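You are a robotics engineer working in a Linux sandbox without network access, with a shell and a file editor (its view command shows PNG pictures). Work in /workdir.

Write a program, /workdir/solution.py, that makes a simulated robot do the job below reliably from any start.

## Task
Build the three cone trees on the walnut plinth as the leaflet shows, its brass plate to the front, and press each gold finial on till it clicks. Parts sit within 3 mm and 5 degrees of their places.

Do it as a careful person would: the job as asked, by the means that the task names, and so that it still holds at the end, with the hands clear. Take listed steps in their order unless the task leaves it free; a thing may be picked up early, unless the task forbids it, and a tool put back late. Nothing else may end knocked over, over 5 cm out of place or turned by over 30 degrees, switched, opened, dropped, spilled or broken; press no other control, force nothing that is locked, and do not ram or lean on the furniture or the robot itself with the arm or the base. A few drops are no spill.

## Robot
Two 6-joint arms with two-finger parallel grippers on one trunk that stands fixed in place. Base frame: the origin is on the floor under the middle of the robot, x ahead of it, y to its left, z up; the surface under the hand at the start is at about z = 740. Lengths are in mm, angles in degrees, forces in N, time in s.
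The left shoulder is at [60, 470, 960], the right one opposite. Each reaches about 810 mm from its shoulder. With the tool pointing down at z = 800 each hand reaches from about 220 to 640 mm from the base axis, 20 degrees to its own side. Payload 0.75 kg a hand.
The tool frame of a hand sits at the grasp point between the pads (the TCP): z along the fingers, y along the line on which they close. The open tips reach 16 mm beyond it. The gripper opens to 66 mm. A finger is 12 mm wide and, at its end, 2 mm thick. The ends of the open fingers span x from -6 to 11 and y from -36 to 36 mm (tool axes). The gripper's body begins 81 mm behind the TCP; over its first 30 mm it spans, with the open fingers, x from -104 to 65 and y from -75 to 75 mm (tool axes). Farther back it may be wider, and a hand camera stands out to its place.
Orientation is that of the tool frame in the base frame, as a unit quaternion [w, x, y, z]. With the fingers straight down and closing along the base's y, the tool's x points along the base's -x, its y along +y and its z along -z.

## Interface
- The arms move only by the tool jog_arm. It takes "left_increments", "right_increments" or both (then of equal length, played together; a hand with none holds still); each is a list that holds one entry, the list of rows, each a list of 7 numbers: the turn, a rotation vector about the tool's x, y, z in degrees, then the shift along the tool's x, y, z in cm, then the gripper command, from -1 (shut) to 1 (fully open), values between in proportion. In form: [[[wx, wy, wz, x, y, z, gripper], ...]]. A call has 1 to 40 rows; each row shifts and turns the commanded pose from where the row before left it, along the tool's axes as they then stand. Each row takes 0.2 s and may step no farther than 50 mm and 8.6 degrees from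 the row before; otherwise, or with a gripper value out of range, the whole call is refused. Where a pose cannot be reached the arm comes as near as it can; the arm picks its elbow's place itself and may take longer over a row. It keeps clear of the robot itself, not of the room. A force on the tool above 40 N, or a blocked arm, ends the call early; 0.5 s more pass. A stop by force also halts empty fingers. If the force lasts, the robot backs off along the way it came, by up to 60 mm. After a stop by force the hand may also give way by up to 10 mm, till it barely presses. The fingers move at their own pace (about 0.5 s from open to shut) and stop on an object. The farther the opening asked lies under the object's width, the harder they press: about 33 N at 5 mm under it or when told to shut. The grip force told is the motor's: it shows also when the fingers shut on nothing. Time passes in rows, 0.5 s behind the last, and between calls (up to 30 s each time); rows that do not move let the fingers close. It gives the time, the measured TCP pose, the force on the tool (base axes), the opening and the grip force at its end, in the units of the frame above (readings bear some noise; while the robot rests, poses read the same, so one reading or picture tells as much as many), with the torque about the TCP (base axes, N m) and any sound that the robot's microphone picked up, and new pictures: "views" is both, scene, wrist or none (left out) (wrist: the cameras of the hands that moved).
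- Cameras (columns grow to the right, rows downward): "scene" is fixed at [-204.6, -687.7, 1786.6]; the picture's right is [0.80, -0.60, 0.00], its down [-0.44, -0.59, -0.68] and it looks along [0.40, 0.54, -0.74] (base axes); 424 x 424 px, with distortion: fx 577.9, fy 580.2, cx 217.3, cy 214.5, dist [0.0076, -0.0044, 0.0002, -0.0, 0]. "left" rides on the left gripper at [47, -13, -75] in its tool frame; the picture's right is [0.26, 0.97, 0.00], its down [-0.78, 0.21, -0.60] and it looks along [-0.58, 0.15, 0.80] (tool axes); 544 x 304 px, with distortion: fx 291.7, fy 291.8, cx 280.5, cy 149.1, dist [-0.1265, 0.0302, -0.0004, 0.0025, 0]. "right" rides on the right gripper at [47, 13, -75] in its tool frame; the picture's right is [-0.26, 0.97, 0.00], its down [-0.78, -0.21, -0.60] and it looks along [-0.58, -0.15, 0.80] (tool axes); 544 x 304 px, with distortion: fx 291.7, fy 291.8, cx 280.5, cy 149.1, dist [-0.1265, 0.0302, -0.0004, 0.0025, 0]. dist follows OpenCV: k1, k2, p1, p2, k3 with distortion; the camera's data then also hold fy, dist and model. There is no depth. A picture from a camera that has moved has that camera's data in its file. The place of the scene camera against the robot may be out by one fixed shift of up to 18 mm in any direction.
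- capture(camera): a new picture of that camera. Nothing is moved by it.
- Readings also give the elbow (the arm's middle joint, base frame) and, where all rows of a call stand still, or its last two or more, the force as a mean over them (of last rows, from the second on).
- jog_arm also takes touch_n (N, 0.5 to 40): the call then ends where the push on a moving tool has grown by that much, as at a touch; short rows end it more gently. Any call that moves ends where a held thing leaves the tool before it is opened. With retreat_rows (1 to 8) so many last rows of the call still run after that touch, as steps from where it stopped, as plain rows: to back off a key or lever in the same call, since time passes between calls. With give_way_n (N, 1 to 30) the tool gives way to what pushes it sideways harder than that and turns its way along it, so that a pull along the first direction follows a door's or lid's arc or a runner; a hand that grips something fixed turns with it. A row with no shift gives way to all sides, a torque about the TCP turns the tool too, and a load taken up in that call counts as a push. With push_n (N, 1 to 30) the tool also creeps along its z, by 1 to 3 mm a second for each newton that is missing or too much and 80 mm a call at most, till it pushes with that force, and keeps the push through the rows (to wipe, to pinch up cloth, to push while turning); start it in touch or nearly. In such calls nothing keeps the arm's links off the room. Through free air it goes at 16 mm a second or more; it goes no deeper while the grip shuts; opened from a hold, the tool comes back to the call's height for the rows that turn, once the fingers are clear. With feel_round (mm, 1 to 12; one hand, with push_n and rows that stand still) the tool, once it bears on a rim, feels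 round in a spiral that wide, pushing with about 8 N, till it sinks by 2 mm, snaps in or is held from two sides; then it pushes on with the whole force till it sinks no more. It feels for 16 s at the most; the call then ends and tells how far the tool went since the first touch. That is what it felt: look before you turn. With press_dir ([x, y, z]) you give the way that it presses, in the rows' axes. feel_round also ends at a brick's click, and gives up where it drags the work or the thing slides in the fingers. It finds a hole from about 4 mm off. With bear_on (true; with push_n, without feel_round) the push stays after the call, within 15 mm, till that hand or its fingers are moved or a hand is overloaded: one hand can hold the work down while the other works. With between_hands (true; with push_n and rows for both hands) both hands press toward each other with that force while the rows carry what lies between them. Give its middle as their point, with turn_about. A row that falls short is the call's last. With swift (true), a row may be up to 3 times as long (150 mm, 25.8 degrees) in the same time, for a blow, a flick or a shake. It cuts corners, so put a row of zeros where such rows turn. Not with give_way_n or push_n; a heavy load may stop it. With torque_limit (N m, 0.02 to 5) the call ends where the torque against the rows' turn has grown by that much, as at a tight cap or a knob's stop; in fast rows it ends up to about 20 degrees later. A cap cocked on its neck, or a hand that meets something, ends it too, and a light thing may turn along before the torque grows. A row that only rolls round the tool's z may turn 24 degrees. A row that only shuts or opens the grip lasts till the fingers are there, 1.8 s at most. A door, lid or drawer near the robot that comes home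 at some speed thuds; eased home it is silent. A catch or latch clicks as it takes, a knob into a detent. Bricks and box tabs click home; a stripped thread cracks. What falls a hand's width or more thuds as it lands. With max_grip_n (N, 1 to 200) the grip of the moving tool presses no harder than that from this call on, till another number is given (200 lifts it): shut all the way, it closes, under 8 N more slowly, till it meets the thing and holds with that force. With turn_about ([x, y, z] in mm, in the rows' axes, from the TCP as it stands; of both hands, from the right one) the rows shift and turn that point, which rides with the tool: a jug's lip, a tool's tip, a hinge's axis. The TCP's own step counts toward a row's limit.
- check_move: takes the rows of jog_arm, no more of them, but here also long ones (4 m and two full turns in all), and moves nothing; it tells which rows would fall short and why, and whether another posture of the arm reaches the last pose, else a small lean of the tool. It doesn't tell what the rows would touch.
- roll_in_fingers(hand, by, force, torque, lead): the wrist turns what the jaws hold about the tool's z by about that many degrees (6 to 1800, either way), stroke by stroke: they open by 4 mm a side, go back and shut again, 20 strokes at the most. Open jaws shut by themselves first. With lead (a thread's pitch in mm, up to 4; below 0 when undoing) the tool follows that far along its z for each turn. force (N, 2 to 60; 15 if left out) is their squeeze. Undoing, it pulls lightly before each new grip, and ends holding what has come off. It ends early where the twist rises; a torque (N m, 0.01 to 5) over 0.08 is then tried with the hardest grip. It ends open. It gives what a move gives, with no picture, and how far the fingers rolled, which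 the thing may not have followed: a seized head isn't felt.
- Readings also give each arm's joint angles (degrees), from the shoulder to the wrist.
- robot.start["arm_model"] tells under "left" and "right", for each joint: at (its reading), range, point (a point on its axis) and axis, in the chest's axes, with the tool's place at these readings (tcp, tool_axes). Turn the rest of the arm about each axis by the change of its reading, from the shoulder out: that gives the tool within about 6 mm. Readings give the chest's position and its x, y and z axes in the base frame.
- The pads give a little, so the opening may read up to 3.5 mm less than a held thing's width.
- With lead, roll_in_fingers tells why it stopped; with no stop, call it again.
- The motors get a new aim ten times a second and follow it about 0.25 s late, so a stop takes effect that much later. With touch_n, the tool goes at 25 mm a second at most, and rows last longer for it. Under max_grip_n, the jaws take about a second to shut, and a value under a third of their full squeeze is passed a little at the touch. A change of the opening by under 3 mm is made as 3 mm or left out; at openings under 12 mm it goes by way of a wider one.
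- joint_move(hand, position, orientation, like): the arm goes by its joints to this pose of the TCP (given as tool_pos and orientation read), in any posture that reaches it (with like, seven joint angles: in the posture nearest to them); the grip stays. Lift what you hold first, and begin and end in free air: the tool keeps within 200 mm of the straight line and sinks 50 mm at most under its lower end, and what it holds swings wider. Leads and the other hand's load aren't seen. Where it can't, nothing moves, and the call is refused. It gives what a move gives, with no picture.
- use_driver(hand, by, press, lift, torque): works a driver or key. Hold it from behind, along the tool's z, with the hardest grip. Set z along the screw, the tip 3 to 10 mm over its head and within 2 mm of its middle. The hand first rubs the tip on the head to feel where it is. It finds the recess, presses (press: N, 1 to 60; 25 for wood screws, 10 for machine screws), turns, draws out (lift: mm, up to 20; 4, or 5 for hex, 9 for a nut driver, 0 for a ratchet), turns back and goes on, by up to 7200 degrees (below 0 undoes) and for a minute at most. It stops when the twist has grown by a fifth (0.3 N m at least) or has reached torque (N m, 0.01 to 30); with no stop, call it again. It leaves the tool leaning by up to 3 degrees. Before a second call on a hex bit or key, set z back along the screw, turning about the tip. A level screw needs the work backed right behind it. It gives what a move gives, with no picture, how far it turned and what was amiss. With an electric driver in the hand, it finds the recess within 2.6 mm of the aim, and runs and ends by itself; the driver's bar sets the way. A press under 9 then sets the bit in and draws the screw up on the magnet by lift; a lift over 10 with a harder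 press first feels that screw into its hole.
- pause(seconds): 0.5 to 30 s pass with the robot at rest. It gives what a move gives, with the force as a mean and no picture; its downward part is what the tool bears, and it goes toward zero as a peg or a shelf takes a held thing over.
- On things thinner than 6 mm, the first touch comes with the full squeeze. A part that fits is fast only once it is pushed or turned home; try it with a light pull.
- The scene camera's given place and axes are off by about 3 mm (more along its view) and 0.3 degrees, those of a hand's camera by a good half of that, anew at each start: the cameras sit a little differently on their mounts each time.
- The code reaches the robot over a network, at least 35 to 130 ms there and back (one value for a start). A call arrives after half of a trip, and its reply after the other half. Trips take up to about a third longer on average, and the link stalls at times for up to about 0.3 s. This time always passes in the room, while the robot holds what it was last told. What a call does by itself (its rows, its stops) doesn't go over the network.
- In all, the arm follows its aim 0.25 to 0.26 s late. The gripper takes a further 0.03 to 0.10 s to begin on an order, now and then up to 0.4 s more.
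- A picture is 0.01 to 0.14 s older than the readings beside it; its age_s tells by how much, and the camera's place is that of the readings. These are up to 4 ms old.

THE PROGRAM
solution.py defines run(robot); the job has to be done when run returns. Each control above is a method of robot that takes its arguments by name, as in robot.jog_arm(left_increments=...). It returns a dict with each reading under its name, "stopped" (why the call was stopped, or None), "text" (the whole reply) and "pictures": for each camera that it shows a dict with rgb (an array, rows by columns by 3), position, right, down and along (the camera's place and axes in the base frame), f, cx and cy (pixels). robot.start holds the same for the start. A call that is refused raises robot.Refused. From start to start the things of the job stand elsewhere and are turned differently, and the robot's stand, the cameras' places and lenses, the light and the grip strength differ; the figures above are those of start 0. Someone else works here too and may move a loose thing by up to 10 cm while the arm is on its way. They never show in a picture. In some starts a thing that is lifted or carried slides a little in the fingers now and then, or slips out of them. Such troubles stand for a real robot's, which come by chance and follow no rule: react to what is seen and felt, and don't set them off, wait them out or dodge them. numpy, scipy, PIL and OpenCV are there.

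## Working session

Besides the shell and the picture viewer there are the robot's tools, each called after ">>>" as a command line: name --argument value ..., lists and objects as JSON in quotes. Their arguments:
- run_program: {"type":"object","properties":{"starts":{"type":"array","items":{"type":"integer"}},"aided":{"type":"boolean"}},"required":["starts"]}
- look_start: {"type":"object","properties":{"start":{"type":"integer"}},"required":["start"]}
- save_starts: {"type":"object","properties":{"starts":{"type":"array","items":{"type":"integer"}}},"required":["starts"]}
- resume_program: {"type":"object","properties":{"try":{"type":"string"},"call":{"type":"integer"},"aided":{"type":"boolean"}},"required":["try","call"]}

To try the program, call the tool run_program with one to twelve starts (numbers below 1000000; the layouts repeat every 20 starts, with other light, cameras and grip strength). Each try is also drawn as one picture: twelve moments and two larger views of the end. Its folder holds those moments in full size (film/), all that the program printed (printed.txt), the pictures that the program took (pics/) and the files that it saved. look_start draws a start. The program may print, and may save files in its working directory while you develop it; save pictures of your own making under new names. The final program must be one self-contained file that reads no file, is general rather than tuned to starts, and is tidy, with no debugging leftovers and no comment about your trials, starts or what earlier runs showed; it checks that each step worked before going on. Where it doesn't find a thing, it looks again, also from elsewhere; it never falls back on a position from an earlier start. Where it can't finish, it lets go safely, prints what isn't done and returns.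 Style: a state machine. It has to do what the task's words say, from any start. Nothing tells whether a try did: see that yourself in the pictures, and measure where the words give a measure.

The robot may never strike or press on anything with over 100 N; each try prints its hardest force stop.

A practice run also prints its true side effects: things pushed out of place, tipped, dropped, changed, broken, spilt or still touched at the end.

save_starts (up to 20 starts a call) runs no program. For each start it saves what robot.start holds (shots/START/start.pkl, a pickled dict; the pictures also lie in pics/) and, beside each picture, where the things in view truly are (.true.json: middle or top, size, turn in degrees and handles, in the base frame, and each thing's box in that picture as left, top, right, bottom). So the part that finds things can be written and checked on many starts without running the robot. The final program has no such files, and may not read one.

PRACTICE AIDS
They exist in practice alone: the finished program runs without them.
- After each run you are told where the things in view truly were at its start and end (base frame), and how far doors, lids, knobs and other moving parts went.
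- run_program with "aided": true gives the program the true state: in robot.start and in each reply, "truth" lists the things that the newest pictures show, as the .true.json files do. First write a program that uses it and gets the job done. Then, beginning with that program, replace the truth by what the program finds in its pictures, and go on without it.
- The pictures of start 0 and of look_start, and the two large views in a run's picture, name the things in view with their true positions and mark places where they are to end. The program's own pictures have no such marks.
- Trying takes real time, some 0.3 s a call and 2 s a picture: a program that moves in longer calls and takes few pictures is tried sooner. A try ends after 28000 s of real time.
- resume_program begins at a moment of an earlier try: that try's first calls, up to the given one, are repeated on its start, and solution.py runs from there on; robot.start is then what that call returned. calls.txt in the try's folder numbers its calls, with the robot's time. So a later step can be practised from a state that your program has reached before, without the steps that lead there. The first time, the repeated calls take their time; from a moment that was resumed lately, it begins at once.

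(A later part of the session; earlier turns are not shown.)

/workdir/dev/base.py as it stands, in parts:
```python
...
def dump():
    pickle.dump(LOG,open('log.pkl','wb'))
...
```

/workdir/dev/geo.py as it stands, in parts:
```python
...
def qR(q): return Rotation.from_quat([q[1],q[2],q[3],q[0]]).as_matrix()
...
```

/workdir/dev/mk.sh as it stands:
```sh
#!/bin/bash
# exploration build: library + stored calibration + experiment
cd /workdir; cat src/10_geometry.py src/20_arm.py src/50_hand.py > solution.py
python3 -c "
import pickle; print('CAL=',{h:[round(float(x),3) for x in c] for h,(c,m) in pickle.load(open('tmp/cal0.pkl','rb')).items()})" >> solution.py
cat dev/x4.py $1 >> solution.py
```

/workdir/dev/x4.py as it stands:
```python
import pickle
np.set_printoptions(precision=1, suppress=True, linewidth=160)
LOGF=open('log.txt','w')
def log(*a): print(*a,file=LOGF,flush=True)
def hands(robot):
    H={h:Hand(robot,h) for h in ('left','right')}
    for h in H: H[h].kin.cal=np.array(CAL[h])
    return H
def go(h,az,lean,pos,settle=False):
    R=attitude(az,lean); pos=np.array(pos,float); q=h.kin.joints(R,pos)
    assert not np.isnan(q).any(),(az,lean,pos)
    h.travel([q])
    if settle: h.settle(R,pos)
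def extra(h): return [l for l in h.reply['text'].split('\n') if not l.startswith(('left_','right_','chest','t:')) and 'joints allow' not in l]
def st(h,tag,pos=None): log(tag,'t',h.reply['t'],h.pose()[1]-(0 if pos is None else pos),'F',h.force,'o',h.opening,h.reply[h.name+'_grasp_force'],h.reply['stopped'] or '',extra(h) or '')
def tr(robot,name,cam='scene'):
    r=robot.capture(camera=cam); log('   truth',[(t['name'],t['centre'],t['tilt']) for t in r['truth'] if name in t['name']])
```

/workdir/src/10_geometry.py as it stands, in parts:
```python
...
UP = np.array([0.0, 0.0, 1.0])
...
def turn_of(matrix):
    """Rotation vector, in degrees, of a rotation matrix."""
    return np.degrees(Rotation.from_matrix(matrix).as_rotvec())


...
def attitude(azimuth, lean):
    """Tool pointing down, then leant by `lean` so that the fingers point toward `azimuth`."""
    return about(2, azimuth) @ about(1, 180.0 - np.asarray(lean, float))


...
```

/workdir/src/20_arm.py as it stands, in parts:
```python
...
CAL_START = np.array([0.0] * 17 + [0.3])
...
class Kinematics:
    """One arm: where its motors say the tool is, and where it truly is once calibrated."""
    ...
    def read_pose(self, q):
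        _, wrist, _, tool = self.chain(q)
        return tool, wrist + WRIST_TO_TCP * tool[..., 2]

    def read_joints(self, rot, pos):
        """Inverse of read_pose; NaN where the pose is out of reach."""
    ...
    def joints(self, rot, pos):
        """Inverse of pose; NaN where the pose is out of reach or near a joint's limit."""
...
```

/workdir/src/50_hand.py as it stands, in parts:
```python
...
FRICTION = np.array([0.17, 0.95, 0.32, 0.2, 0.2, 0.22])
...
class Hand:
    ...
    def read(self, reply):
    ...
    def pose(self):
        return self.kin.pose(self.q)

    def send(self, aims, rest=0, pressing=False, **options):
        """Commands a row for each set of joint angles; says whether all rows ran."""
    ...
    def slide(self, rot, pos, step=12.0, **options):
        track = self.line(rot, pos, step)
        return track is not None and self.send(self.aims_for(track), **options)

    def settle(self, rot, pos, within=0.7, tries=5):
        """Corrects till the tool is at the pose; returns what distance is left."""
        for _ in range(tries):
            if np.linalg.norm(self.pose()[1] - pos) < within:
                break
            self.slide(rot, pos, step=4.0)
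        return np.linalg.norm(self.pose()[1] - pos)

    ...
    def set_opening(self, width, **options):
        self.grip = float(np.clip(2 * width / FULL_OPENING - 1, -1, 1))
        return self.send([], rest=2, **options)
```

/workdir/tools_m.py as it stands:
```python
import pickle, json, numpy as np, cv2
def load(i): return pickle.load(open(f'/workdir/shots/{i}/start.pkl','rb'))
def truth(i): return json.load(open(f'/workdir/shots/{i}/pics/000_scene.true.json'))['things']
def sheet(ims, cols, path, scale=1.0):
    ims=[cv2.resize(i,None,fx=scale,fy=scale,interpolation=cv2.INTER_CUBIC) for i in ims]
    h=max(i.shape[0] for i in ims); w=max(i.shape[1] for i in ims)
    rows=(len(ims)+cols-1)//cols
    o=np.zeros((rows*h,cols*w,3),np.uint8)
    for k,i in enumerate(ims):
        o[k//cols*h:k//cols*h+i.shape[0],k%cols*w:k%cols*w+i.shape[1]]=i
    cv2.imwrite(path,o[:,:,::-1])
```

```bash
cd /workdir && python3 -c "
import pickle,numpy as np
np.set_printoptions(precision=2,suppress=True,linewidth=160)
o=pickle.load(open('runs/007_start0/out.pkl','rb'))
for i in list(range(0,22))+list(range(80,104))+list(range(160,176)): print(o[i][0],o[i][1].max() if o[i][1].max()>0 else o[i][1].min(),o[i][2],o[i][3])
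print(o[5][4]['text'])
" | cut -c1-150 | sed -E 's/([0-9]\.[0-9]{2})[0-9]+/\1/'
```

```text
j0 0.10 [ 0.    0.11 -0.09 -0.12  0.02  0.05] [0.8 2.  3.9]
j0 0.20 [ 0.01  0.13 -0.11 -0.13  0.02  0.06] [0.5 0.9 2.9]
j0 0.30 [ 0.06  0.13 -0.11 -0.15  0.02  0.12] [ 0.3 -0.3  3.3]
j0 0.40 [ 0.12  0.24 -0.04 -0.09 -0.06 -0.  ] [-2.9 -2.5  0.7]
j0 0.50 [ 0.23  0.17  0.04 -0.11 -0.07  0.01] [1.9 1.3 4.1]
j0 0.60 [ 0.35  0.2  -0.03 -0.14 -0.03  0.03] [2.4 1.5 4.4]
j0 0.70 [ 0.53  0.22 -0.05 -0.2  -0.04  0.19] [2.  1.7 3.3]
j0 0.80 [ 0.59  0.21 -0.04 -0.22 -0.05  0.26] [ 0.2 -0.1  2.8]
j0 0.90 [ 0.65  0.22 -0.03 -0.05 -0.    0.15] [-2.3 -2.1  1.4]
j0 1.00 [ 0.76  0.26 -0.04 -0.14  0.12  0.18] [-4.7 -6.3 -1.7]
j0 0.90 [ 0.77  0.24 -0.   -0.13  0.11  0.08] [-4.5 -4.9 -1.4]
j0 0.80 [ 0.76  0.29 -0.07 -0.12  0.4  -0.03] [-5.8 -5.9 -2. ]
j0 0.70 [ 0.75  0.24  0.03 -0.04  0.28  0.14] [-6.4 -5.5 -1.6]
j0 0.60 [0.69 0.21 0.09 0.11 0.21 0.02] [-4.1 -4.9  0.6]
j0 0.50 [ 0.61  0.29 -0.02 -0.02  0.3   0.14] [-5.8 -4.7  0.8]
j0 0.40 [ 0.39  0.3  -0.01  0.05  0.28  0.01] [-5.4 -5.2 -0.3]
j0 0.30 [ 0.32  0.29 -0.01  0.08  0.28 -0.07] [-4.5 -4.  -0.3]
j0 0.20 [ 0.21  0.32 -0.06  0.12  0.32 -0.2 ] [-1.1 -1.2  1.3]
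j0 0.10 [ 0.14  0.27  0.04  0.22  0.11 -0.31] [-1.   0.2  1.6]
j0 0.0 [ 0.03  0.3  -0.04  0.09  0.21 -0.11] [-2.7 -1.5  1.4]
j0 0.10 [ 0.03  0.3  -0.04  0.09  0.21 -0.11] [-1.  -2.3  2.7]
j0 0.20 [ 0.06  0.31 -0.07  0.03  0.23  0.2 ] [-0.1 -1.   2.3]
j1 0.30 [-0.04  0.52  0.28  0.05  0.08 -0.28] [-4.9 -3.4  0. ]
j1 0.60 [ 0.01  0.89  0.25 -0.07  0.16 -0.15] [-8.1 -7.6 -3.6]
j1 0.90 [-0.01  1.1   0.22 -0.01  0.07 -0.19] [-3.1 -3.   0.9]
j1 1.20 [-0.04  1.44  0.14  0.02  0.2  -0.19] [-7.4 -7.4 -1.7]
j1 1.50 [ 0.01  1.51  0.21 -0.09 -0.17 -0.16] [-1.5 -1.1  1.3]
j1 1.80 [ 0.02  1.85  0.1  -0.07 -0.03 -0.11] [-4.3 -2.5  1. ]
j1 2.10 [ 0.    2.13  0.19 -0.08 -0.15 -0.12] [-2.3 -3.4  2.3]
j1 2.40 [ 0.01  2.42  0.15 -0.11 -0.14 -0.11] [-3.7 -1.7  1.3]
j1 2.70 [-0.01  2.92  0.14  0.04 -0.04 -0.26] [-6.8 -7.3 -1.1]
j1 3.00 [ 0.    3.25  0.21 -0.13 -0.13 -0.03] [-6.5 -5.4  0.3]
j1 2.70 [-0.04  3.31 -0.03 -0.12  0.29 -0.18] [-7.9 -7.2 -2.6]
j1 2.40 [-0.03  3.29 -0.03 -0.17  0.32  0.11] [-1.9 -1.6  0.9]
j1 2.10 [-0.1   3.29  0.   -0.17  0.17 -0.12] [ 0.  -1.1  0.6]
j1 1.80 [-0.07  3.27  0.05 -0.3   0.19 -0.04] [-2.  -3.2 -3. ]
j1 1.50 [-0.08  3.25 -0.09 -0.02  0.37 -0.04] [ 0.3  1.8 -1.8]
j1 1.20 [-0.08  3.25 -0.19 -0.03  0.47 -0.04] [-3.  -2.3 -5.5]
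j1 0.90 [-0.11  3.32 -0.28  0.06  0.33 -0.1 ] [ 6.5  5.8 -1. ]
j1 0.60 [-0.11  3.31 -0.3   0.06  0.37 -0.1 ] [ 1.6  2.  -5. ]
j1 0.30 [-0.1   2.65 -0.22  0.    0.21 -0.1 ] [8.2 8.2 0.2]
j1 0.0 [-0.11  2.57 -0.2   0.08  0.13 -0.15] [ 5.9  5.4 -2.3]
j1 0.30 [-0.13  2.58 -0.28  0.08  0.2  -0.17] [ 4.9  5.5 -2.8]
j1 0.60 [-0.08  2.55 -0.14 -0.1   0.02 -0.04] [7.6 8.3 0.5]
j1 0.90 [-0.11  2.52 -0.02 -0.26 -0.13 -0.02] [ 5.2  4.3 -0.4]
j1 1.20 [-0.13  2.56 -0.11 -0.16  0.13 -0.07] [-2.1 -1.  -0.9]
cyc 3.0 [2.68 2.96 2.99 2.82 2.67 2.7 ] [-0.7 -0.2  2. ]
cyc0 0.0 [ 0.07  2.31  0.71  0.14  0.32 -0.05] [ 0.4  1.  -4.7]
cyc 3.0 [2.52 2.99 2.45 2.86 2.94 2.45] [1.7 0.9 2.8]
cyc0 0.0 [ 0.15  2.34  0.18 -0.04  0.85  0.21] [ 0.1  0.3 -4.1]
cyc 3.0 [2.71 2.89 2.39 2.54 3.17 3.04] [1.3 0.9 2.5]
cyc0 0.0 [ 0.25  2.57  0.22 -0.18  0.36  0.46] [ 0.3  0.5 -3.1]
cyc 3.0 [2.68 3.13 2.66 2.63 2.76 2.83] [0.4 0.5 2.7]
cyc0 0.0 [0.13 2.54 0.32 0.03 0.36 0.26] [ 1.   1.  -3.5]
cyc 3.0 [2.84 3.29 2.09 2.47 3.21 3.03] [1.3 1.1 2.4]
cyc0 0.0 [ 0.07  2.65  0.33  0.06  0.51 -0.02] [ 0.5  1.  -5.1]
cyc 3.0 [2.86 3.17 2.35 2.78 2.83 2.92] [1.  0.8 2.8]
cyc0 0.0 [ 0.29  2.81 -0.3  -0.06  0.97  0.52] [-0.2  0.6 -4.7]
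rest 0.0 [ 0.29  2.75 -0.28 -0.25  0.83  0.43] [ 0.13  1.2  -4.36]
rest 0.0 [ 0.29  2.75 -0.28 -0.25  0.83  0.43] [ 0.25  1.11 -4.29]
rest 0.0 [ 0.29  2.75 -0.28 -0.25  0.83  0.43] [ 0.45  1.22 -4.2 ]
rest 0.0 [ 0.29  2.75 -0.28 -0.25  0.83  0.43] [ 0.3   1.19 -4.36]
t: 9.3
left_tool_pos: [299.6, 398.1, 1052.9]
left_orientation: [0.00, -0.003, 1.0, -0.027]
left_force: [6.9, -3.5, 3.6]
left_torque: [0.16, 0.23, 0.02]
left_opening: 66.0
left_grasp_force: 0.1
left_joint angles: [14.4, -21.2, 0.0, 112.9, 3.0, 87.5, 14.5]
left_elbow: [9.1, 483.2, 1261.1]
right_tool_pos: [417.2, -99.0, 975.9]
right_orientation: [0.15, -0.381, 0.909, 0.078]
right_force: [2.4, 1.5, 4.4]
right_torque: [-0.12, 0.1, 0.05]
right_opening: 66.0
right_grasp_force: 0.1
right_joint angles: [45.5, 19.0, 0.0, 82.5, 1.7, 58.9, -0.7]
right_elbow: [167.9, -360.0, 1223.9]
right joints allow a turn about the tool's z of: [170.0, -170.0]
chest position: [-0.1, 0.2, 959.9]
chest axes: [[1.0, 0.0, 0.0], [0.0, 1.0, 0.0], [0.0, 0.0, 1.0]]
```

```bash
cd /workdir && cat > dev/e7.py <<'E'
def run(robot):
    H=hands(robot); r=H['right']; l=H['left']; rng=np.random.default_rng(1)
    go(l,-80,20,[350,110,880]); go(r,5,35,[400,-100,980])
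    R=attitude(5,35); base=np.array([490,-10,746.]); hole=np.array([355,-115,774.])
    r.set_opening(30); first=True
    for k,(G,zt) in enumerate([(42,0),(42,0),(42,8),(42,8),(55,0),(55,0),(55,-8),(55,-8),(70,0),(70,0),(70,-8),(70,8)]):
        P=base+[0,0,G]-R@[3,0,zt]
        if first: go(r,5,35,P+[-45,0,120]); r.slide(R,P+[-45,0,20])
        r.slide(R,P,step=6); r.settle(R,P,1); r.set_opening(0)
        Rg,pg=r.pose(); foot=(base-pg)@Rg; foot[1]=0
        def ft():
            a,b=r.pose(); return b+a@foot-hole
        r.slide(R,pg+[0,0,60 if first else 30],step=5); Q=hole-R@foot
        if first: go(r,5,35,Q+[0,0,30]); first=False
        log('==',k,G,zt,r.opening); 
        for att in range(3):
            T=Q+[*rng.uniform(-2.5,2.5,2),0]; r.slide(R,T+[0,0,5]); r.slide(R,T+[0,0,1],step=2); e=ft(); t=r.reply['t']
            r.send([],rest=3,push_n=4,feel_round=3+2*(k%2),press_dir=[float(v) for v in R.T@-UP]); log('  from',e,'to',ft(),'dt',round(r.reply['t']-t,1),r.force,extra(r)); tr(robot,'short rod','left')
            if ft()[2]<-6: break
            r.slide(R,r.pose()[1]*[1,1,0]+[0,0,Q[2]+7],step=4)
        else: return
        for d in (14,20,26,30):
            if d>-ft()[2]: r.slide(R,r.pose()[1]*[1,1,0]+[0,0,Q[2]-d],step=3,pressing=True); log('  push',d,ft(),r.force,extra(r))
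        if ft()[2]>-14: return
        r.slide(R,r.pose()[1]); r.set_opening(30); tr(robot,'short rod','left'); base=hole+[0,0,-22]
E
dev/mk.sh dev/e7.py
```

```text
(no output)
```

>>> run_program --starts '[0]' --aided true

```text
start 0: the program ran to its end; ended at 474 s after 191 calls; force stops 0; side effects: tr plinth is still touched; picture: runs/010_start0/film.png
truly, at the start (base frame, mm): medium rod middle [490.0, -80.0, 832.0], turned -90.0 degrees; wooden spool middle [259.0, 13.0, 763.0], turned -100.0 degrees; medium disc middle [240.0, 235.0, 756.0], turned -90.0 degrees; striped tree cone middle [347.0, -242.0, 796.0], turned -167.0 degrees; daisy collar middle [484.0, 386.0, 756.0], turned -136.0 degrees; wooden spool middle [538.0, 3.0, 763.0], turned 129.0 degrees; large disc middle [481.0, 213.0, 756.0], turned -5.0 degrees; paisley tree cone middle [474.0, -256.0, 806.0], turned -156.0 degrees; daisy collar middle [271.0, 354.0, 756.0], turned -15.0 degrees; short rod middle [490.0, -10.0, 822.0], turned -90.0 degrees; wooden spool middle [246.0, -101.0, 763.0], turned 162.0 degrees; small disc middle [392.0, 371.0, 756.0], turned 144.0 degrees; brocade tree cone middle [240.0, -265.0, 786.0], turned 50.0 degrees; daisy collar middle [288.0, 438.0, 756.0], turned -47.0 degrees; gold finial middle [436.0, -368.0, 757.0], turned 123.0 degrees; gold finial middle [355.0, -380.0, 761.0], turned -90.0 degrees
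truly, at the end (base frame, mm): medium rod middle [487.0, -83.0, 832.0], turned -90.0 degrees; wooden spool middle [257.0, 11.0, 763.0], turned -101.0 degrees; medium disc middle [238.0, 233.0, 756.0], turned -90.0 degrees; striped tree cone middle [344.0, -245.0, 796.0], turned -167.0 degrees; daisy collar middle [483.0, 383.0, 756.0], turned -136.0 degrees; long rod middle [488.0, 57.0, 842.0], turned -90.0 degrees; wooden spool middle [535.0, 0.0, 763.0], turned 129.0 degrees; large disc middle [479.0, 210.0, 756.0], turned -5.0 degrees; paisley tree cone middle [471.0, -259.0, 806.0], turned -156.0 degrees; daisy collar middle [270.0, 352.0, 756.0], turned -15.0 degrees; short rod middle [459.0, -138.0, 751.0], turned 176.0 degrees; wooden spool middle [243.0, -103.0, 763.0], turned 162.0 degrees; small disc middle [391.0, 368.0, 756.0], turned 143.0 degrees; brocade tree cone middle [236.0, -267.0, 786.0], turned 50.0 degrees; daisy collar middle [287.0, 436.0, 756.0], turned -47.0 degrees; gold finial middle [432.0, -371.0, 757.0], turned 123.0 degrees
```

```bash
cd /workdir && cat runs/010_start0/log.txt
```

```text
== 0 42 0 8.5
  from [-1.4  2.3  0.2] to [-0.1  3.2 -3.5] dt 17.2 [-0.5 -2.   7.7] ['the right tool went since the first touch: [0.4, 0.0, -3.7]']
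   truth [('short rod', [356.0, -113.0, 850.0], 2)]
  from [-1.5  2.9  3.9] to [ 1.1  5.5 -7.9] dt 17.8 [0.6 0.7 7.9] ['the right tool went since the first touch: [1.1, 1.2, -4.2]']
   truth [('short rod', [357.0, -110.0, 850.0], 1)]
  push 14 [ 3.1  6.4 -8.7] [-4.1 -7.8 19.3] []
  push 20 [  7.    8.  -10.2] [-3.5 -9.9 24.5] []
  push 26 [ 11.6   4.6 -24.9] [-0.1 -4.  18.7] []
  push 30 [ 12.3   4.8 -25.1] [-7.  -2.5 28.2] []
   truth [('short rod', [421.0, -112.0, 778.0], 92)]
== 1 42 0 8.5
  from [-0.4  0.7  3.5] to [-12.2   0.6 -24.1] dt 15.4 [0.9 1.4 7.8] ['the right tool went since the first touch: [-12.0, -0.4, -0.6]']
   truth [('short rod', [403.0, -109.0, 779.0], 90)]
  push 26 [-11.8   1.8 -24. ] [ -6.5 -14.1  19.9] []
  push 30 [-10.    4.9 -24.1] [ -7.9 -14.8  25.4] []
   truth [('short rod', [405.0, -102.0, 778.0], 93)]
== 2 42 8 0.0
  from [1.  0.1 1.1] to [  2.3  -0.8 -31.5] dt 19.7 [-0.2  1.2  7.7] ['the right tool went since the first touch: [0.3, -3.0, 0.0]']
   truth [('short rod', [408.0, -109.0, 778.0], 93)]
   truth [('short rod', [438.0, -130.0, 751.0], 90)]
== 3 42 8 0.0
  from [ 0.3 -1.6  1.7] to [ -8.9   3.8 -33.9] dt 19.6 [-0.4 -0.6  7.6] ['the right tool went since the first touch: [-10.9, 3.8, -3.2]']
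   truth [('short rod', [438.0, -131.0, 751.0], 90)]
   truth [('short rod', [438.0, -131.0, 751.0], 90)]
== 4 55 0 0.0
  from [3.2 1.2 3. ] to [ -2.9   0.6 -43.6] dt 20.2 [0.1 0.8 7.7] ['the right tool went since the first touch: [-6.0, -2.1, -3.5]']
   truth [('short rod', [438.0, -131.0, 751.0], 90)]
   truth [('short rod', [438.0, -131.0, 751.0], 90)]
== 5 55 0 0.0
  from [-1.8  0.9  3.7] to [ -5.1  -6.2 -45.8] dt 20.6 [1.2 2.1 7.5] ['the right tool went since the first touch: [-3.9, -7.6, -0.3]']
   truth [('short rod', [458.0, -138.0, 751.0], 90)]
   truth [('short rod', [458.0, -138.0, 751.0], 90)]
== 6 55 -8 0.0
  from [ 0.5 -1.1  0.5] to [  2.7  -0.5 -42. ] dt 20.2 [-0.9  1.4  7.7] ['the right tool went since the first touch: [2.6, 0.5, -0.8]']
   truth [('short rod', [459.0, -138.0, 751.0], 90)]
   truth [('short rod', [459.0, -138.0, 751.0], 90)]
== 7 55 -8 0.0
  from [-0.3  0.9  6.2] to [  1.1  -7.6 -42.5] dt 17.8 [0.3 1.9 7.5] ['the right tool went since the first touch: [0.5, -10.5, -1.5]']
   truth [('short rod', [459.0, -138.0, 751.0], 90)]
   truth [('short rod', [459.0, -138.0, 751.0], 90)]
== 8 70 0 0.0
  from [-1.5 -0.6  3. ] to [ -6.8  -1.2 -58.1] dt 20.0 [0.3 0.6 7.5] ['the right tool went since the first touch: [-5.4, -1.0, -4.7]']
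   truth [('short rod', [459.0, -138.0, 751.0], 90)]
   truth [('short rod', [459.0, -138.0, 751.0], 90)]
== 9 70 0 0.0
  from [2.1 0.2 3.5] to [ -9.2  -5.  -57.7] dt 20.0 [1.5 1.3 7.1] ['the right tool went since the first touch: [-12.6, -5.8, -4.1]', 'stopped in row 3 (right hand): it sank and bears again, or is held from two sides; the commanded pose is now the measured one']
   truth [('short rod', [459.0, -138.0, 751.0], 90)]
   truth [('short rod', [459.0, -138.0, 751.0], 90)]
== 10 70 -8 0.0
  from [-0.3  3.2  0.2] to [  3.9   3.3 -47.5] dt 20.8 [-0.7  0.7  7.4] ['the right tool went since the first touch: [0.9, -4.9, 0.0]']
   truth [('short rod', [459.0, -138.0, 751.0], 90)]
   truth [('short rod', [459.0, -138.0, 751.0], 90)]
== 11 70 8 0.0
  from [3.  2.9 0.2] to [ -0.7  -4.8 -57.9] dt 17.8 [0.9 1.9 7.2] ['the right tool went since the first touch: [-4.4, -9.3, -0.1]']
   truth [('short rod', [459.0, -138.0, 751.0], 90)]
   truth [('short rod', [459.0, -138.0, 751.0], 90)]
```

```bash
cd /workdir && cat > tmp/t.py <<'E'
exec(open('dev/geo.py').read())
o=pickle.load(open('runs/007_start0/out.pkl','rb'))
K=Kinematics(1)
def jac(q):
    R,p=K.read_pose(q); J=np.zeros((6,6))
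    for i in range(6):
        R2,p2=K.read_pose(q+1e-3*np.eye(6)[i]); J[:3,i]=(p2-p)/1000/np.radians(1e-3); J[3:,i]=turn_of(R2@R.T)/1e-3
    return J
T=[];E=[];L=[]
for tag,c,d,f,rep in o:
    q=K.read_joints(qR(rep['right_orientation']),np.array(rep['right_tool_pos']))
    T.append(jac(q).T@np.r_[rep['right_force'],rep['right_torque']]);E.append(c-d);L.append(rep['left_force']+rep['left_tool_pos'])
T=np.array(T);E=np.array(E);L=np.array(L)
print([k for k in o[-1][4] if 'right' in k])
print('left',L.std(0))
for j in range(6):
    A=np.c_[E[:,j],np.ones(len(E))]; x=np.linalg.lstsq(A,T[:,j],rcond=None)[0]; res=(T[:,j]-A@x)
    print(j,x,'torque range',np.percentile(T[:,j],[2,98]),'res',res.std().round(3),'deg',(res.std()/abs(x[0])).round(2),'ac',[np.corrcoef(res[:160-k],res[k:160])[0,1].round(2) for k in (1,2,3,5)])
for i in range(0,40): print(i,E[i],T[i])
E
python3 tmp/t.py
```

```text
['right_tool_pos', 'right_orientation', 'right_force', 'right_mean force', 'right_torque', 'right_opening', 'right_grasp_force', 'right_joint angles', 'right_elbow', "right joints allow a turn about the tool's z of"]
left [0.51 0.53 0.48 0.06 0.   0.06]
0 [-1.02  0.08] torque range [-0.55  0.65] res 0.298 deg 0.29 ac [np.float64(0.15), np.float64(0.18), np.float64(0.07), np.float64(0.11)]
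1 [-0.9  -0.72] torque range [-1.79  2.62] res 0.871 deg 0.97 ac [np.float64(0.37), np.float64(0.39), np.float64(0.26), np.float64(0.06)]
2 [-3.33  0.37] torque range [-2.84  3.55] res 1.604 deg 0.48 ac [np.float64(0.37), np.float64(0.4), np.float64(0.25), np.float64(0.02)]
3 [-0.12  0.02] torque range [-0.16  0.2 ] res 0.095 deg 0.81 ac [np.float64(0.04), np.float64(0.09), np.float64(-0.06), np.float64(0.11)]
4 [-1.17 -0.  ] torque range [-1.92  2.02] res 1.002 deg 0.86 ac [np.float64(0.75), np.float64(0.69), np.float64(0.56), np.float64(0.37)]
5 [-0.07 -0.  ] torque range [-0.07  0.06] res 0.03 deg 0.42 ac [np.float64(0.31), np.float64(0.23), np.float64(0.05), np.float64(0.09)]
0 [ 0.1  -0.11  0.09  0.12 -0.02 -0.05] [ 0.46 -1.75 -1.67  0.16 -0.41 -0.03]
1 [ 0.19 -0.13  0.11  0.13 -0.02 -0.06] [ 0.14 -1.23 -1.05  0.07 -0.13  0.01]
2 [ 0.24 -0.13  0.11  0.15 -0.02 -0.12] [-0.2  -1.67 -1.16 -0.05 -0.19 -0.01]
3 [ 0.28 -0.24  0.04  0.09  0.06  0.  ] [ 0.21 -0.43  0.68 -0.02  0.66 -0.05]
4 [ 0.27 -0.17 -0.04  0.11  0.07 -0.01] [-0.22 -1.9  -1.86 -0.12 -0.52 -0.04]
5 [ 0.25 -0.2   0.03  0.14  0.03 -0.03] [-0.3  -2.07 -2.12 -0.11 -0.66 -0.05]
6 [ 0.17 -0.22  0.05  0.2   0.04 -0.19] [-0.13 -1.49 -1.67 -0.04 -0.54 -0.01]
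7 [ 0.21 -0.21  0.04  0.22  0.05 -0.26] [-0.1  -1.34 -0.92  0.01 -0.1   0.01]
8 [ 0.25 -0.22  0.03  0.05  0.   -0.15] [ 0.13 -0.7   0.34  0.09  0.56  0.  ]
9 [ 0.24 -0.26  0.04  0.14 -0.12 -0.18] [-0.51  0.54  2.33 -0.23  1.36  0.01]
10 [ 0.13 -0.24  0.    0.13 -0.11 -0.08] [-0.03  0.41  1.96 -0.1   1.14 -0.05]
11 [ 0.04 -0.29  0.07  0.12 -0.4   0.03] [ 0.05  0.72  2.6  -0.06  1.51 -0.01]
12 [-0.05 -0.24 -0.03  0.04 -0.28 -0.14] [ 0.45  0.67  2.64  0.13  1.66 -0.01]
13 [-0.09 -0.21 -0.09 -0.11 -0.21 -0.02] [-0.2  -0.2   1.58 -0.09  1.37  0.  ]
14 [-0.11 -0.29  0.02  0.02 -0.3  -0.14] [ 0.47 -0.36  1.72  0.12  1.5   0.01]
15 [ 0.01 -0.3   0.01 -0.05 -0.28 -0.01] [ 0.15  0.2   2.13 -0.01  1.59 -0.01]
16 [-0.02 -0.29  0.01 -0.08 -0.28  0.07] [0.21 0.23 1.77 0.01 1.32 0.01]
17 [-0.01 -0.32  0.06 -0.12 -0.32  0.2 ] [-0.03 -0.52  0.12 -0.05  0.4  -0.  ]
18 [-0.04 -0.27 -0.04 -0.22 -0.11  0.31] [ 0.48 -0.61 -0.22  0.1   0.22 -0.05]
19 [-0.03 -0.3   0.04 -0.09 -0.21  0.11] [ 0.49 -0.6   0.4   0.1   0.63 -0.04]
20 [ 0.07 -0.3   0.04 -0.09 -0.21  0.11] [-0.44 -1.25 -0.21 -0.2   0.44 -0.03]
21 [ 0.14 -0.31  0.07 -0.03 -0.23 -0.2 ] [-0.31 -0.99 -0.43 -0.08  0.2   0.  ]
22 [ 0.13 -0.25  0.    0.02 -0.21 -0.33] [-0.17  0.04  1.55 -0.05  1.24  0.01]
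23 [ 0.11 -0.25 -0.02  0.18 -0.13 -0.25] [-0.3  -0.54  0.73 -0.01  0.86  0.05]
24 [ 0.06 -0.29  0.08  0.39 -0.11 -0.32] [-0.45 -0.8  -0.54 -0.12  0.05 -0.01]
25 [ 0.13 -0.29  0.06  0.25 -0.06 -0.19] [-0.37 -0.58 -0.18 -0.07  0.22  0.01]
26 [ 0.22 -0.28  0.04  0.26 -0.06 -0.2 ] [-0.65 -1.29 -0.7  -0.17  0.08  0.02]
27 [ 0.2  -0.36  0.16  0.31 -0.08 -0.35] [ 0.19 -1.15 -0.32  0.12  0.34  0.03]
28 [ 0.29 -0.37  0.01  0.21 -0.03 -0.06] [-0.11  0.73  2.45 -0.11  1.39 -0.  ]
29 [ 0.39 -0.37  0.01  0.21 -0.03 -0.06] [0.39 0.65 2.29 0.1  1.32 0.01]
30 [ 0.27 -0.4  -0.05  0.16 -0.04 -0.06] [ 0.12  1.06  3.04 -0.02  1.72 -0.02]
31 [ 0.17 -0.4  -0.05  0.16 -0.04 -0.06] [ 0.06  0.29  1.99 -0.02  1.36 -0.01]
32 [ 0.07 -0.4  -0.05  0.16 -0.04 -0.06] [-0.09 -0.27  0.36 -0.05  0.44 -0.02]
33 [-0.05 -0.41 -0.06  0.17 -0.02 -0.08] [ 0.27 -0.21  0.69  0.04  0.65 -0.02]
34 [-0.05 -0.42 -0.05  0.13 -0.03  0.04] [ 0.19  0.29  1.22  0.01  0.84 -0.01]
35 [-0.06 -0.38 -0.06  0.09 -0.06  0.14] [ 0.65 -0.12  1.    0.14  0.84 -0.03]
36 [-0.15 -0.4  -0.03  0.25 -0.13 -0.06] [ 0.39 -1.22 -1.35  0.14 -0.39 -0.03]
37 [-0.17 -0.45  0.02  0.23 -0.11 -0.08] [ 0.58 -1.87 -1.97  0.2  -0.59  0.01]
38 [-0.19 -0.46  0.08  0.28 -0.06 -0.18] [ 0.11 -1.16 -1.05  0.03 -0.25 -0.01]
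39 [-0.04 -0.45  0.03  0.21 -0.03  0.  ] [ 0.36 -0.2   0.4   0.08  0.33 -0.03]
```

```bash
cd /workdir
cat > dev/e9.py <<'E'
def run(robot):
    H=hands(robot); out=[]; rng=np.random.default_rng(0)
    go(H['left'],0,0,[300,400,1050]); go(H['right'],0,0,[300,-400,1050])
    for name,s in (('right',1),('left',-1)):
        h=H[name]; h.kin.cal=CAL_START*0
        cmd=h.q+h.lead
        def raw(qs,tag):
            nonlocal cmd
            h.lead=cmd-h.q; ok=h.send(qs); cmd=np.array(qs[-1]); out.append((name,tag,cmd.copy(),h.q.copy(),ok))
        for az,lean,p in ((5,35,[355,-115,1000]),(20,35,[450,100,1000]),(60,0,[280,-300,1000]),(30,20,[400,-50,1050])):
            q=h.kin.joints(attitude(az*s,lean),np.array(p)*[1.,s,1])
            if np.isnan(q).any(): continue
            n=int(abs(q-cmd).max()/2.5)+1; raw([cmd+(q-cmd)*k/n for k in range(1,n+1)],'go')
            for rep in range(3):
                sg=rng.choice([-1,1],6)
                for k in (1,-1):
                    raw([cmd+(q+k*sg*[1,2.2,1.3,1.3,1.3,1.3]-cmd)*t/3 for t in (1,2,3)],k*sg)
        q=h.kin.joints(attitude(0,0),np.array([300,-400*s,1050.])); n=int(abs(q-cmd).max()/2.5)+1; raw([cmd+(q-cmd)*k/n for k in range(1,n+1)],'go')
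        h.lead=cmd-h.q
    pickle.dump(out,open('out.pkl','wb'))
E
dev/mk.sh dev/e9.py
```

```text
(no output)
```

>>> run_program --starts '[0,3,8]'

```text
start 0: the program ran to its end; ended at 96 s after 46 calls; force stops 0; side effects: none; picture: runs/011_start0/film.png
truly, at the start (base frame, mm): medium rod middle [490.0, -80.0, 832.0], turned -90.0 degrees; wooden spool middle [259.0, 13.0, 763.0], turned -100.0 degrees; medium disc middle [240.0, 235.0, 756.0], turned -90.0 degrees; striped tree cone middle [347.0, -242.0, 796.0], turned -167.0 degrees; daisy collar middle [484.0, 386.0, 756.0], turned -136.0 degrees; wooden spool middle [538.0, 3.0, 763.0], turned 129.0 degrees; large disc middle [481.0, 213.0, 756.0], turned -5.0 degrees; paisley tree cone middle [474.0, -256.0, 806.0], turned -156.0 degrees; daisy collar middle [271.0, 354.0, 756.0], turned -15.0 degrees; short rod middle [490.0, -10.0, 822.0], turned -90.0 degrees; wooden spool middle [246.0, -101.0, 763.0], turned 162.0 degrees; small disc middle [392.0, 371.0, 756.0], turned 144.0 degrees; brocade tree cone middle [240.0, -265.0, 786.0], turned 50.0 degrees; daisy collar middle [288.0, 438.0, 756.0], turned -47.0 degrees; gold finial middle [436.0, -368.0, 757.0], turned 123.0 degrees; gold finial middle [355.0, -380.0, 761.0], turned -90.0 degrees
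truly, at the end (base frame, mm): medium rod middle [490.0, -80.0, 832.0], turned -90.0 degrees; wooden spool middle [259.0, 13.0, 763.0], turned -100.0 degrees; medium disc middle [240.0, 235.0, 756.0], turned -90.0 degrees; striped tree cone middle [347.0, -242.0, 796.0], turned -167.0 degrees; daisy collar middle [484.0, 386.0, 756.0], turned -136.0 degrees; long rod middle [490.0, 60.0, 842.0], turned -90.0 degrees; wooden spool middle [538.0, 3.0, 763.0], turned 129.0 degrees; large disc middle [481.0, 213.0, 756.0], turned -5.0 degrees; paisley tree cone middle [474.0, -256.0, 806.0], turned -156.0 degrees; daisy collar middle [271.0, 354.0, 756.0], turned -15.0 degrees; short rod middle [490.0, -10.0, 822.0], turned -90.0 degrees; wooden spool middle [246.0, -101.0, 763.0], turned 162.0 degrees; small disc middle [392.0, 371.0, 756.0], turned 144.0 degrees; daisy collar middle [288.0, 438.0, 756.0], turned -47.0 degrees; gold finial middle [436.0, -368.0, 757.0], turned 123.0 degrees; gold finial middle [355.0, -380.0, 761.0], turned -90.0 degrees

start 3: the program ran to its end; ended at 100 s after 46 calls; force stops 0; side effects: none; picture: runs/011_start3/film.png
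truly, at the start (base frame, mm): medium rod middle [590.0, -80.0, 832.0], turned -90.0 degrees; wooden spool middle [598.0, 172.0, 763.0], turned 2.0 degrees; medium disc middle [340.0, 235.0, 756.0], turned -90.0 degrees; striped tree cone middle [455.0, -265.0, 796.0], turned -90.0 degrees; daisy collar middle [555.0, 360.0, 756.0], turned -90.0 degrees; long rod middle [590.0, 60.0, 842.0], turned -90.0 degrees; wooden spool middle [373.0, 168.0, 763.0], turned 89.0 degrees; large disc middle [606.0, 250.0, 756.0], turned 75.0 degrees; paisley tree cone middle [578.0, -285.0, 806.0], turned 120.0 degrees; daisy collar middle [466.0, 390.0, 756.0], turned -45.0 degrees; short rod middle [590.0, -10.0, 822.0], turned -90.0 degrees; wooden spool middle [504.0, 193.0, 763.0], turned 157.0 degrees; small disc middle [473.0, 267.0, 756.0], turned -73.0 degrees; brocade tree cone middle [364.0, -281.0, 786.0], turned -2.0 degrees; daisy collar middle [369.0, 333.0, 756.0], turned -2.0 degrees; gold finial middle [545.0, -380.0, 761.0], turned -90.0 degrees
truly, at the end (base frame, mm): medium rod middle [590.0, -80.0, 832.0], turned -90.0 degrees; wooden spool middle [598.0, 172.0, 763.0], turned 2.0 degrees; medium disc middle [340.0, 235.0, 756.0], turned -90.0 degrees; striped tree cone middle [455.0, -265.0, 796.0], turned -90.0 degrees; daisy collar middle [555.0, 360.0, 756.0], turned -90.0 degrees; long rod middle [590.0, 60.0, 842.0], turned -90.0 degrees; wooden spool middle [373.0, 168.0, 763.0], turned 89.0 degrees; large disc middle [606.0, 250.0, 756.0], turned 75.0 degrees; paisley tree cone middle [578.0, -285.0, 806.0], turned 120.0 degrees; daisy collar middle [466.0, 390.0, 756.0], turned -45.0 degrees; short rod middle [590.0, -10.0, 822.0], turned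 -90.0 degrees; wooden spool middle [504.0, 193.0, 763.0], turned 157.0 degrees; small disc middle [473.0, 267.0, 756.0], turned -73.0 degrees; brocade tree cone middle [364.0, -281.0, 786.0], turned -2.0 degrees; daisy collar middle [369.0, 333.0, 756.0], turned -2.0 degrees; gold finial middle [545.0, -380.0, 761.0], turned -90.0 degrees

start 8: the program ran to its end; ended at 97 s after 46 calls; force stops 0; side effects: none; picture: runs/011_start8/film.png
truly, at the start (base frame, mm): medium rod middle [490.0, -80.0, 832.0], turned -90.0 degrees; wooden spool middle [448.0, 13.0, 763.0], turned 95.0 degrees; medium disc middle [240.0, 235.0, 756.0], turned -90.0 degrees; striped tree cone middle [359.0, -245.0, 796.0], turned 129.0 degrees; daisy collar middle [459.0, 401.0, 756.0], turned -84.0 degrees; long rod middle [490.0, 60.0, 842.0], turned -90.0 degrees; wooden spool middle [508.0, -146.0, 763.0], turned 154.0 degrees; large disc middle [519.0, 250.0, 756.0], turned -40.0 degrees; paisley tree cone middle [475.0, -265.0, 806.0], turned -20.0 degrees; daisy collar middle [311.0, 324.0, 756.0], turned -155.0 degrees; short rod middle [490.0, -10.0, 822.0], turned -90.0 degrees; small disc middle [356.0, 209.0, 756.0], turned -107.0 degrees; brocade tree cone middle [259.0, -252.0, 786.0], turned -175.0 degrees; daisy collar middle [359.0, 446.0, 755.0], turned -39.0 degrees; gold finial middle [355.0, -363.0, 757.0], turned 135.0 degrees; gold finial middle [265.0, -380.0, 761.0], turned -90.0 degrees
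truly, at the end (base frame, mm): medium rod middle [490.0, -80.0, 832.0], turned -90.0 degrees; wooden spool middle [448.0, 13.0, 763.0], turned 95.0 degrees; medium disc middle [240.0, 235.0, 756.0], turned -90.0 degrees; striped tree cone middle [359.0, -245.0, 796.0], turned 129.0 degrees; daisy collar middle [459.0, 401.0, 756.0], turned -84.0 degrees; long rod middle [490.0, 60.0, 842.0], turned -90.0 degrees; wooden spool middle [508.0, -146.0, 763.0], turned 154.0 degrees; large disc middle [519.0, 250.0, 756.0], turned -40.0 degrees; paisley tree cone middle [475.0, -265.0, 806.0], turned -20.0 degrees; daisy collar middle [311.0, 324.0, 756.0], turned -155.0 degrees; short rod middle [490.0, -10.0, 822.0], turned -90.0 degrees; wooden spool middle [230.0, -50.0, 763.0], turned -90.0 degrees; small disc middle [356.0, 209.0, 756.0], turned -107.0 degrees; brocade tree cone middle [259.0, -252.0, 786.0], turned -175.0 degrees; daisy collar middle [359.0, 446.0, 755.0], turned -39.0 degrees; gold finial middle [445.0, -380.0, 761.0], turned -90.0 degrees
```

```bash
cd /workdir && cat > tmp/t.py <<'E'
import pickle,glob,numpy as np
np.set_printoptions(precision=2,suppress=True,linewidth=160)
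for f in sorted(glob.glob('runs/011_*/out.pkl')):
    o=pickle.load(open(f,'rb')); print(f,all(x[4] for x in o))
    i=0
    while i<len(o):
        if isinstance(o[i][1],str) and i+1<len(o) and not isinstance(o[i+1][1],str):
            g=o[i+1:i+7]; S=np.array([x[1] for x in g]); C=np.array([x[2] for x in o[i:i+7]]); Q=np.array([x[3] for x in o[i:i+7]])
            E=(C-Q)[1:]; 
            c=(E.mean(0)); F=(E*S).mean(0); print(o[i][0][0],Q[0].round(0),'c',c,'F',F,'sd',(E-c-S*F).std(0)*1.22)
        i+=1
E
python3 tmp/t.py
```

```text
runs/011_start0/out.pkl True
r [ 62.   8.  98. -34.  59.  72.] c [-0.17 -0.34 -0.27  0.1  -0.13 -0.3 ] F [0.2  1.01 0.51 0.23 0.15 0.16] sd [0.05 0.25 0.46 0.2  0.23 0.27]
r [ 38. -13. 117.  -0.  77. -22.] c [ 0.18  0.05 -0.17 -0.13  0.06  0.18] F [0.13 0.93 0.28 0.16 0.28 0.2 ] sd [0.11 0.11 0.2  0.13 0.14 0.18]
r [54. 24. 60. -8. 78. 24.] c [ 0.1  -0.69 -0.22  0.06 -0.18  0.05] F [0.14 1.06 0.39 0.16 0.27 0.22] sd [0.08 0.3  0.59 0.18 0.29 0.09]
l [ 63.   8.  99. -35.  58.  72.] c [-0.45 -0.49 -0.65  0.41  0.34 -0.64] F [ 0.24  1.09  0.48  0.23  0.04 -0.01] sd [0.15 0.13 0.4  0.21 0.4  0.22]
l [ 38. -13. 117.  -0.  77. -22.] c [-0.23  0.1  -0.69 -0.04  0.43  0.02] F [0.1  0.83 0.48 0.2  0.28 0.2 ] sd [0.25 0.15 0.14 0.15 0.1  0.04]
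l [54. 24. 61. -8. 77. 24.] c [-0.32 -0.47 -0.83  0.18  0.39 -0.16] F [0.13 1.21 0.62 0.12 0.23 0.3 ] sd [0.09 0.21 0.3  0.19 0.32 0.29]
runs/011_start3/out.pkl True
r [ 62.   8.  99. -35.  58.  72.] c [ 0.05 -0.2  -0.56  0.25  0.05 -0.23] F [0.21 1.04 0.35 0.23 0.23 0.25] sd [0.08 0.1  0.23 0.27 0.23 0.24]
r [ 37. -13. 117.   0.  77. -23.] c [ 0.11  0.13 -0.46  0.13  0.23  0.11] F [0.15 0.74 0.45 0.11 0.4  0.4 ] sd [0.26 0.2  0.17 0.14 0.21 0.22]
r [54. 24. 61. -8. 77. 24.] c [ 0.08 -0.91  0.12  0.15 -0.34 -0.  ] F [0.28 1.1  0.37 0.16 0.02 0.04] sd [0.13 0.42 0.86 0.18 0.5  0.28]
l [ 62.   8.  99. -35.  59.  72.] c [-0.28 -0.12 -0.78  0.31 -0.09 -0.71] F [0.11 1.04 0.36 0.14 0.31 0.18] sd [0.11 0.2  0.18 0.22 0.3  0.12]
l [ 38. -14. 117.   0.  77. -22.] c [-0.13  0.34 -0.46  0.03  0.06 -0.23] F [0.26 0.85 0.45 0.09 0.33 0.04] sd [0.08 0.1  0.17 0.13 0.12 0.13]
l [54. 24. 61. -8. 77. 25.] c [-0.12 -0.46 -0.32  0.19 -0.08 -0.25] F [0.09 1.14 0.45 0.15 0.07 0.33] sd [0.16 0.26 0.45 0.22 0.25 0.24]
runs/011_start8/out.pkl True
r [ 62.   8.  99. -35.  59.  72.] c [-0.03 -0.16 -0.71 -0.03  0.07 -0.08] F [0.18 1.03 0.27 0.22 0.17 0.08] sd [0.19 0.16 0.14 0.23 0.27 0.39]
r [ 38. -13. 116.  -0.  77. -22.] c [ 0.33  0.23 -0.36 -0.05 -0.11  0.33] F [0.12 0.84 0.36 0.19 0.27 0.23] sd [0.16 0.13 0.2  0.11 0.08 0.23]
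r [54. 24. 61. -8. 77. 24.] c [-0.05 -0.44 -0.82  0.15 -0.02 -0.15] F [0.21 1.04 0.45 0.09 0.25 0.11] sd [0.05 0.14 0.29 0.15 0.21 0.08]
l [ 62.   8.  99. -35.  58.  72.] c [-0.04 -0.46  0.01  0.1  -0.19 -0.08] F [0.18 0.95 0.44 0.07 0.26 0.1 ] sd [0.07 0.1  0.07 0.17 0.13 0.18]
l [ 38. -13. 116.  -0.  77. -22.] c [ 0.2   0.01 -0.16 -0.13  0.06  0.24] F [0.11 0.72 0.43 0.17 0.26 0.15] sd [0.23 0.12 0.16 0.07 0.26 0.19]
l [54. 24. 60. -8. 78. 24.] c [-0.02 -0.83  0.42  0.07 -0.36 -0.02] F [0.15 1.21 0.56 0.12 0.41 0.19] sd [0.05 0.29 0.5  0.1  0.23 0.2 ]
```

```bash
cd /workdir && sed -i 's/^FRICTION = .*/FRICTION = np.array([0.17, 0.95, 0.42, 0.16, 0.25, 0.18])/' src/50_hand.py && cat > dev/e10.py <<'E'
def run(robot):
    H=hands(robot); h=H['right']; rng=np.random.default_rng(0)
    go(H['left'],0,0,[300,400,1050]); go(h,0,0,[300,-400,1050])
    tip=np.array([34,0,53.])
    def at(q):
        a,b=h.kin.pose(q); return b+a@tip
    def J(): return ((at(h.q+.01*np.eye(6))-at(h.q))/.01).T
    def fine(T,w,gain=1.,vert=1.,lg=1.):
        w=np.array(w); A=J()*w; S=np.array([1,1,vert]); e=(T-at(h.q))*[gain,gain,1]
        dq=w*np.linalg.solve((A.T*S**2)@A+.05*np.eye(6),(A.T*S**2)@e)
        big=np.abs(dq)>.02
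        lead=np.where(big,np.sign(dq)*FRICTION*[lg,1,1,lg,lg,lg],np.where(w>0,h.lead,0))
        h.send([h.q+dq+lead])
    for az,P in ((5,[355,-115,900]),(25,[455,60,990])):
        R=attitude(az,35); P=np.array(P,float); go(h,az,35,P+[0,0,15]); P=P+R@tip; res={}
        for rep in range(10):
            for s in ('S0','S1','S1h','S2','S3'):
                T=P+[*rng.uniform(-2,2,2),0]; h.slide(R,T-R@tip+[0,0,16]); n=0
                if s=='S0':
                    for z in (8,3,-.5): h.slide(R,T-R@tip+[0,0,z])
                if s=='S2':
                    for z in (9,6,4,2.5,1,-.5): h.slide(R,T-R@tip+[0,0,z])
                if s in('S1','S1h'):
                    h.slide(R,T-R@tip+[0,0,9])
                    for z in (6,4,2.5,1,-.5): fine(T+[0,0,z],[1,1,0,1,1,0],lg=1 if s=='S1' else .5)
                if s=='S3':
                    h.slide(R,T-R@tip+[0,0,9]); fine(T+[0,0,5],[1,1,0,1,1,0]); fine(T+[0,0,2.5],[1,1,0,1,1,0])
                    for n in range(6):
                        d=J()[:,1]; p=at(h.q); hit=p+d*(T[2]-.5-p[2])/d[2]
                        if np.linalg.norm((hit-T)[:2])<.6: break
                        fine(p+(T-hit)*[1,1,0],[1,0,0,1,1,0],vert=.05,lg=.7)
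                    d=J()[:,1]; p=at(h.q); h.send([h.q+np.eye(6)[1]*((T[2]-.5-p[2])/d[2]+FRICTION[1])])
                res.setdefault(s,[]).append([*(at(h.q)-T),n])
        for s,v in res.items():
            v=np.array(v); log(s,'mean',v.mean(0),'sd',v.std(0),'r',np.sort(np.hypot(v[:,0],v[:,1])))
E
dev/mk.sh dev/e10.py
```

```text
(no output)
```

>>> run_program --starts '[0]' --aided true

```text
start 0: the program ran to its end; ended at 542 s after 643 calls; force stops 0; side effects: none; picture: runs/012_start0/film.png
truly, at the start (base frame, mm): medium rod middle [490.0, -80.0, 832.0], turned -90.0 degrees; wooden spool middle [259.0, 13.0, 763.0], turned -100.0 degrees; medium disc middle [240.0, 235.0, 756.0], turned -90.0 degrees; striped tree cone middle [347.0, -242.0, 796.0], turned -167.0 degrees; daisy collar middle [484.0, 386.0, 756.0], turned -136.0 degrees; wooden spool middle [538.0, 3.0, 763.0], turned 129.0 degrees; large disc middle [481.0, 213.0, 756.0], turned -5.0 degrees; paisley tree cone middle [474.0, -256.0, 806.0], turned -156.0 degrees; daisy collar middle [271.0, 354.0, 756.0], turned -15.0 degrees; short rod middle [490.0, -10.0, 822.0], turned -90.0 degrees; wooden spool middle [246.0, -101.0, 763.0], turned 162.0 degrees; small disc middle [392.0, 371.0, 756.0], turned 144.0 degrees; brocade tree cone middle [240.0, -265.0, 786.0], turned 50.0 degrees; daisy collar middle [288.0, 438.0, 756.0], turned -47.0 degrees; gold finial middle [436.0, -368.0, 757.0], turned 123.0 degrees; gold finial middle [355.0, -380.0, 761.0], turned -90.0 degrees
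truly, at the end (base frame, mm): medium rod middle [490.0, -80.0, 832.0], turned -90.0 degrees; wooden spool middle [259.0, 13.0, 763.0], turned -100.0 degrees; medium disc middle [240.0, 235.0, 756.0], turned -90.0 degrees; striped tree cone middle [347.0, -242.0, 796.0], turned -167.0 degrees; daisy collar middle [484.0, 386.0, 756.0], turned -136.0 degrees; long rod middle [490.0, 60.0, 842.0], turned -90.0 degrees; wooden spool middle [538.0, 3.0, 763.0], turned 129.0 degrees; large disc middle [481.0, 213.0, 756.0], turned -5.0 degrees; paisley tree cone middle [474.0, -256.0, 806.0], turned -156.0 degrees; daisy collar middle [271.0, 354.0, 756.0], turned -15.0 degrees; short rod middle [490.0, -10.0, 822.0], turned -90.0 degrees; wooden spool middle [246.0, -101.0, 763.0], turned 162.0 degrees; small disc middle [392.0, 371.0, 756.0], turned 144.0 degrees; daisy collar middle [288.0, 438.0, 756.0], turned -47.0 degrees; gold finial middle [436.0, -368.0, 757.0], turned 123.0 degrees; gold finial middle [355.0, -380.0, 761.0], turned -90.0 degrees
```

```bash
cd /workdir && cat runs/012_start0/log.txt
```

```text
S0 mean [ 0.2 -0.  -1.5  0. ] sd [0.7 0.6 0.7 0. ] r [0.4 0.5 0.7 0.8 0.8 0.8 0.9 1.2 1.3 1.4]
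S1 mean [-0.1  0.2 -0.5  0. ] sd [0.3 0.6 0.7 0. ] r [0.3 0.3 0.4 0.5 0.5 0.7 0.8 1.  1.1 1.2]
S1h mean [-0.7  0.1 -1.2  0. ] sd [0.5 0.7 0.6 0. ] r [0.6 0.7 0.8 0.9 1.1 1.2 1.3 1.3 1.5 1.7]
S2 mean [-0.3 -0.4 -1.3  0. ] sd [0.7 1.3 0.6 0. ] r [0.4 0.7 0.8 1.  1.  1.5 1.7 2.  2.2 2.6]
S3 mean [ 0.4  0.1 -0.8  1.8] sd [0.6 0.9 1.3 1.9] r [0.1 0.5 0.6 1.1 1.1 1.2 1.3 1.3 1.5 1.9]
S0 mean [-0.2 -0.5 -0.9  0. ] sd [0.6 0.7 2.4 0. ] r [0.2 0.4 0.6 0.7 0.7 1.1 1.2 1.4 1.5 1.6]
S1 mean [0.6 0.9 0.7 0. ] sd [0.7 0.9 3.2 0. ] r [0.7 0.7 1.2 1.2 1.2 1.4 1.8 1.8 2.2 2.6]
S1h mean [-0.  -0.2  1.7  0. ] sd [0.6 0.9 4.5 0. ] r [0.2 0.7 0.8 0.8 0.8 0.9 1.  1.3 1.6 1.9]
S2 mean [ 0.2  0.1 -0.9  0. ] sd [0.5 1.1 2.4 0. ] r [0.5 0.6 0.8 1.  1.1 1.1 1.2 1.3 1.5 2. ]
S3 mean [ 0.3  0.2 -1.   1.9] sd [0.6 0.6 3.5 1.4] r [0.3 0.4 0.6 0.7 0.9 1.1 1.1 1.1 1.2 1.6]
```

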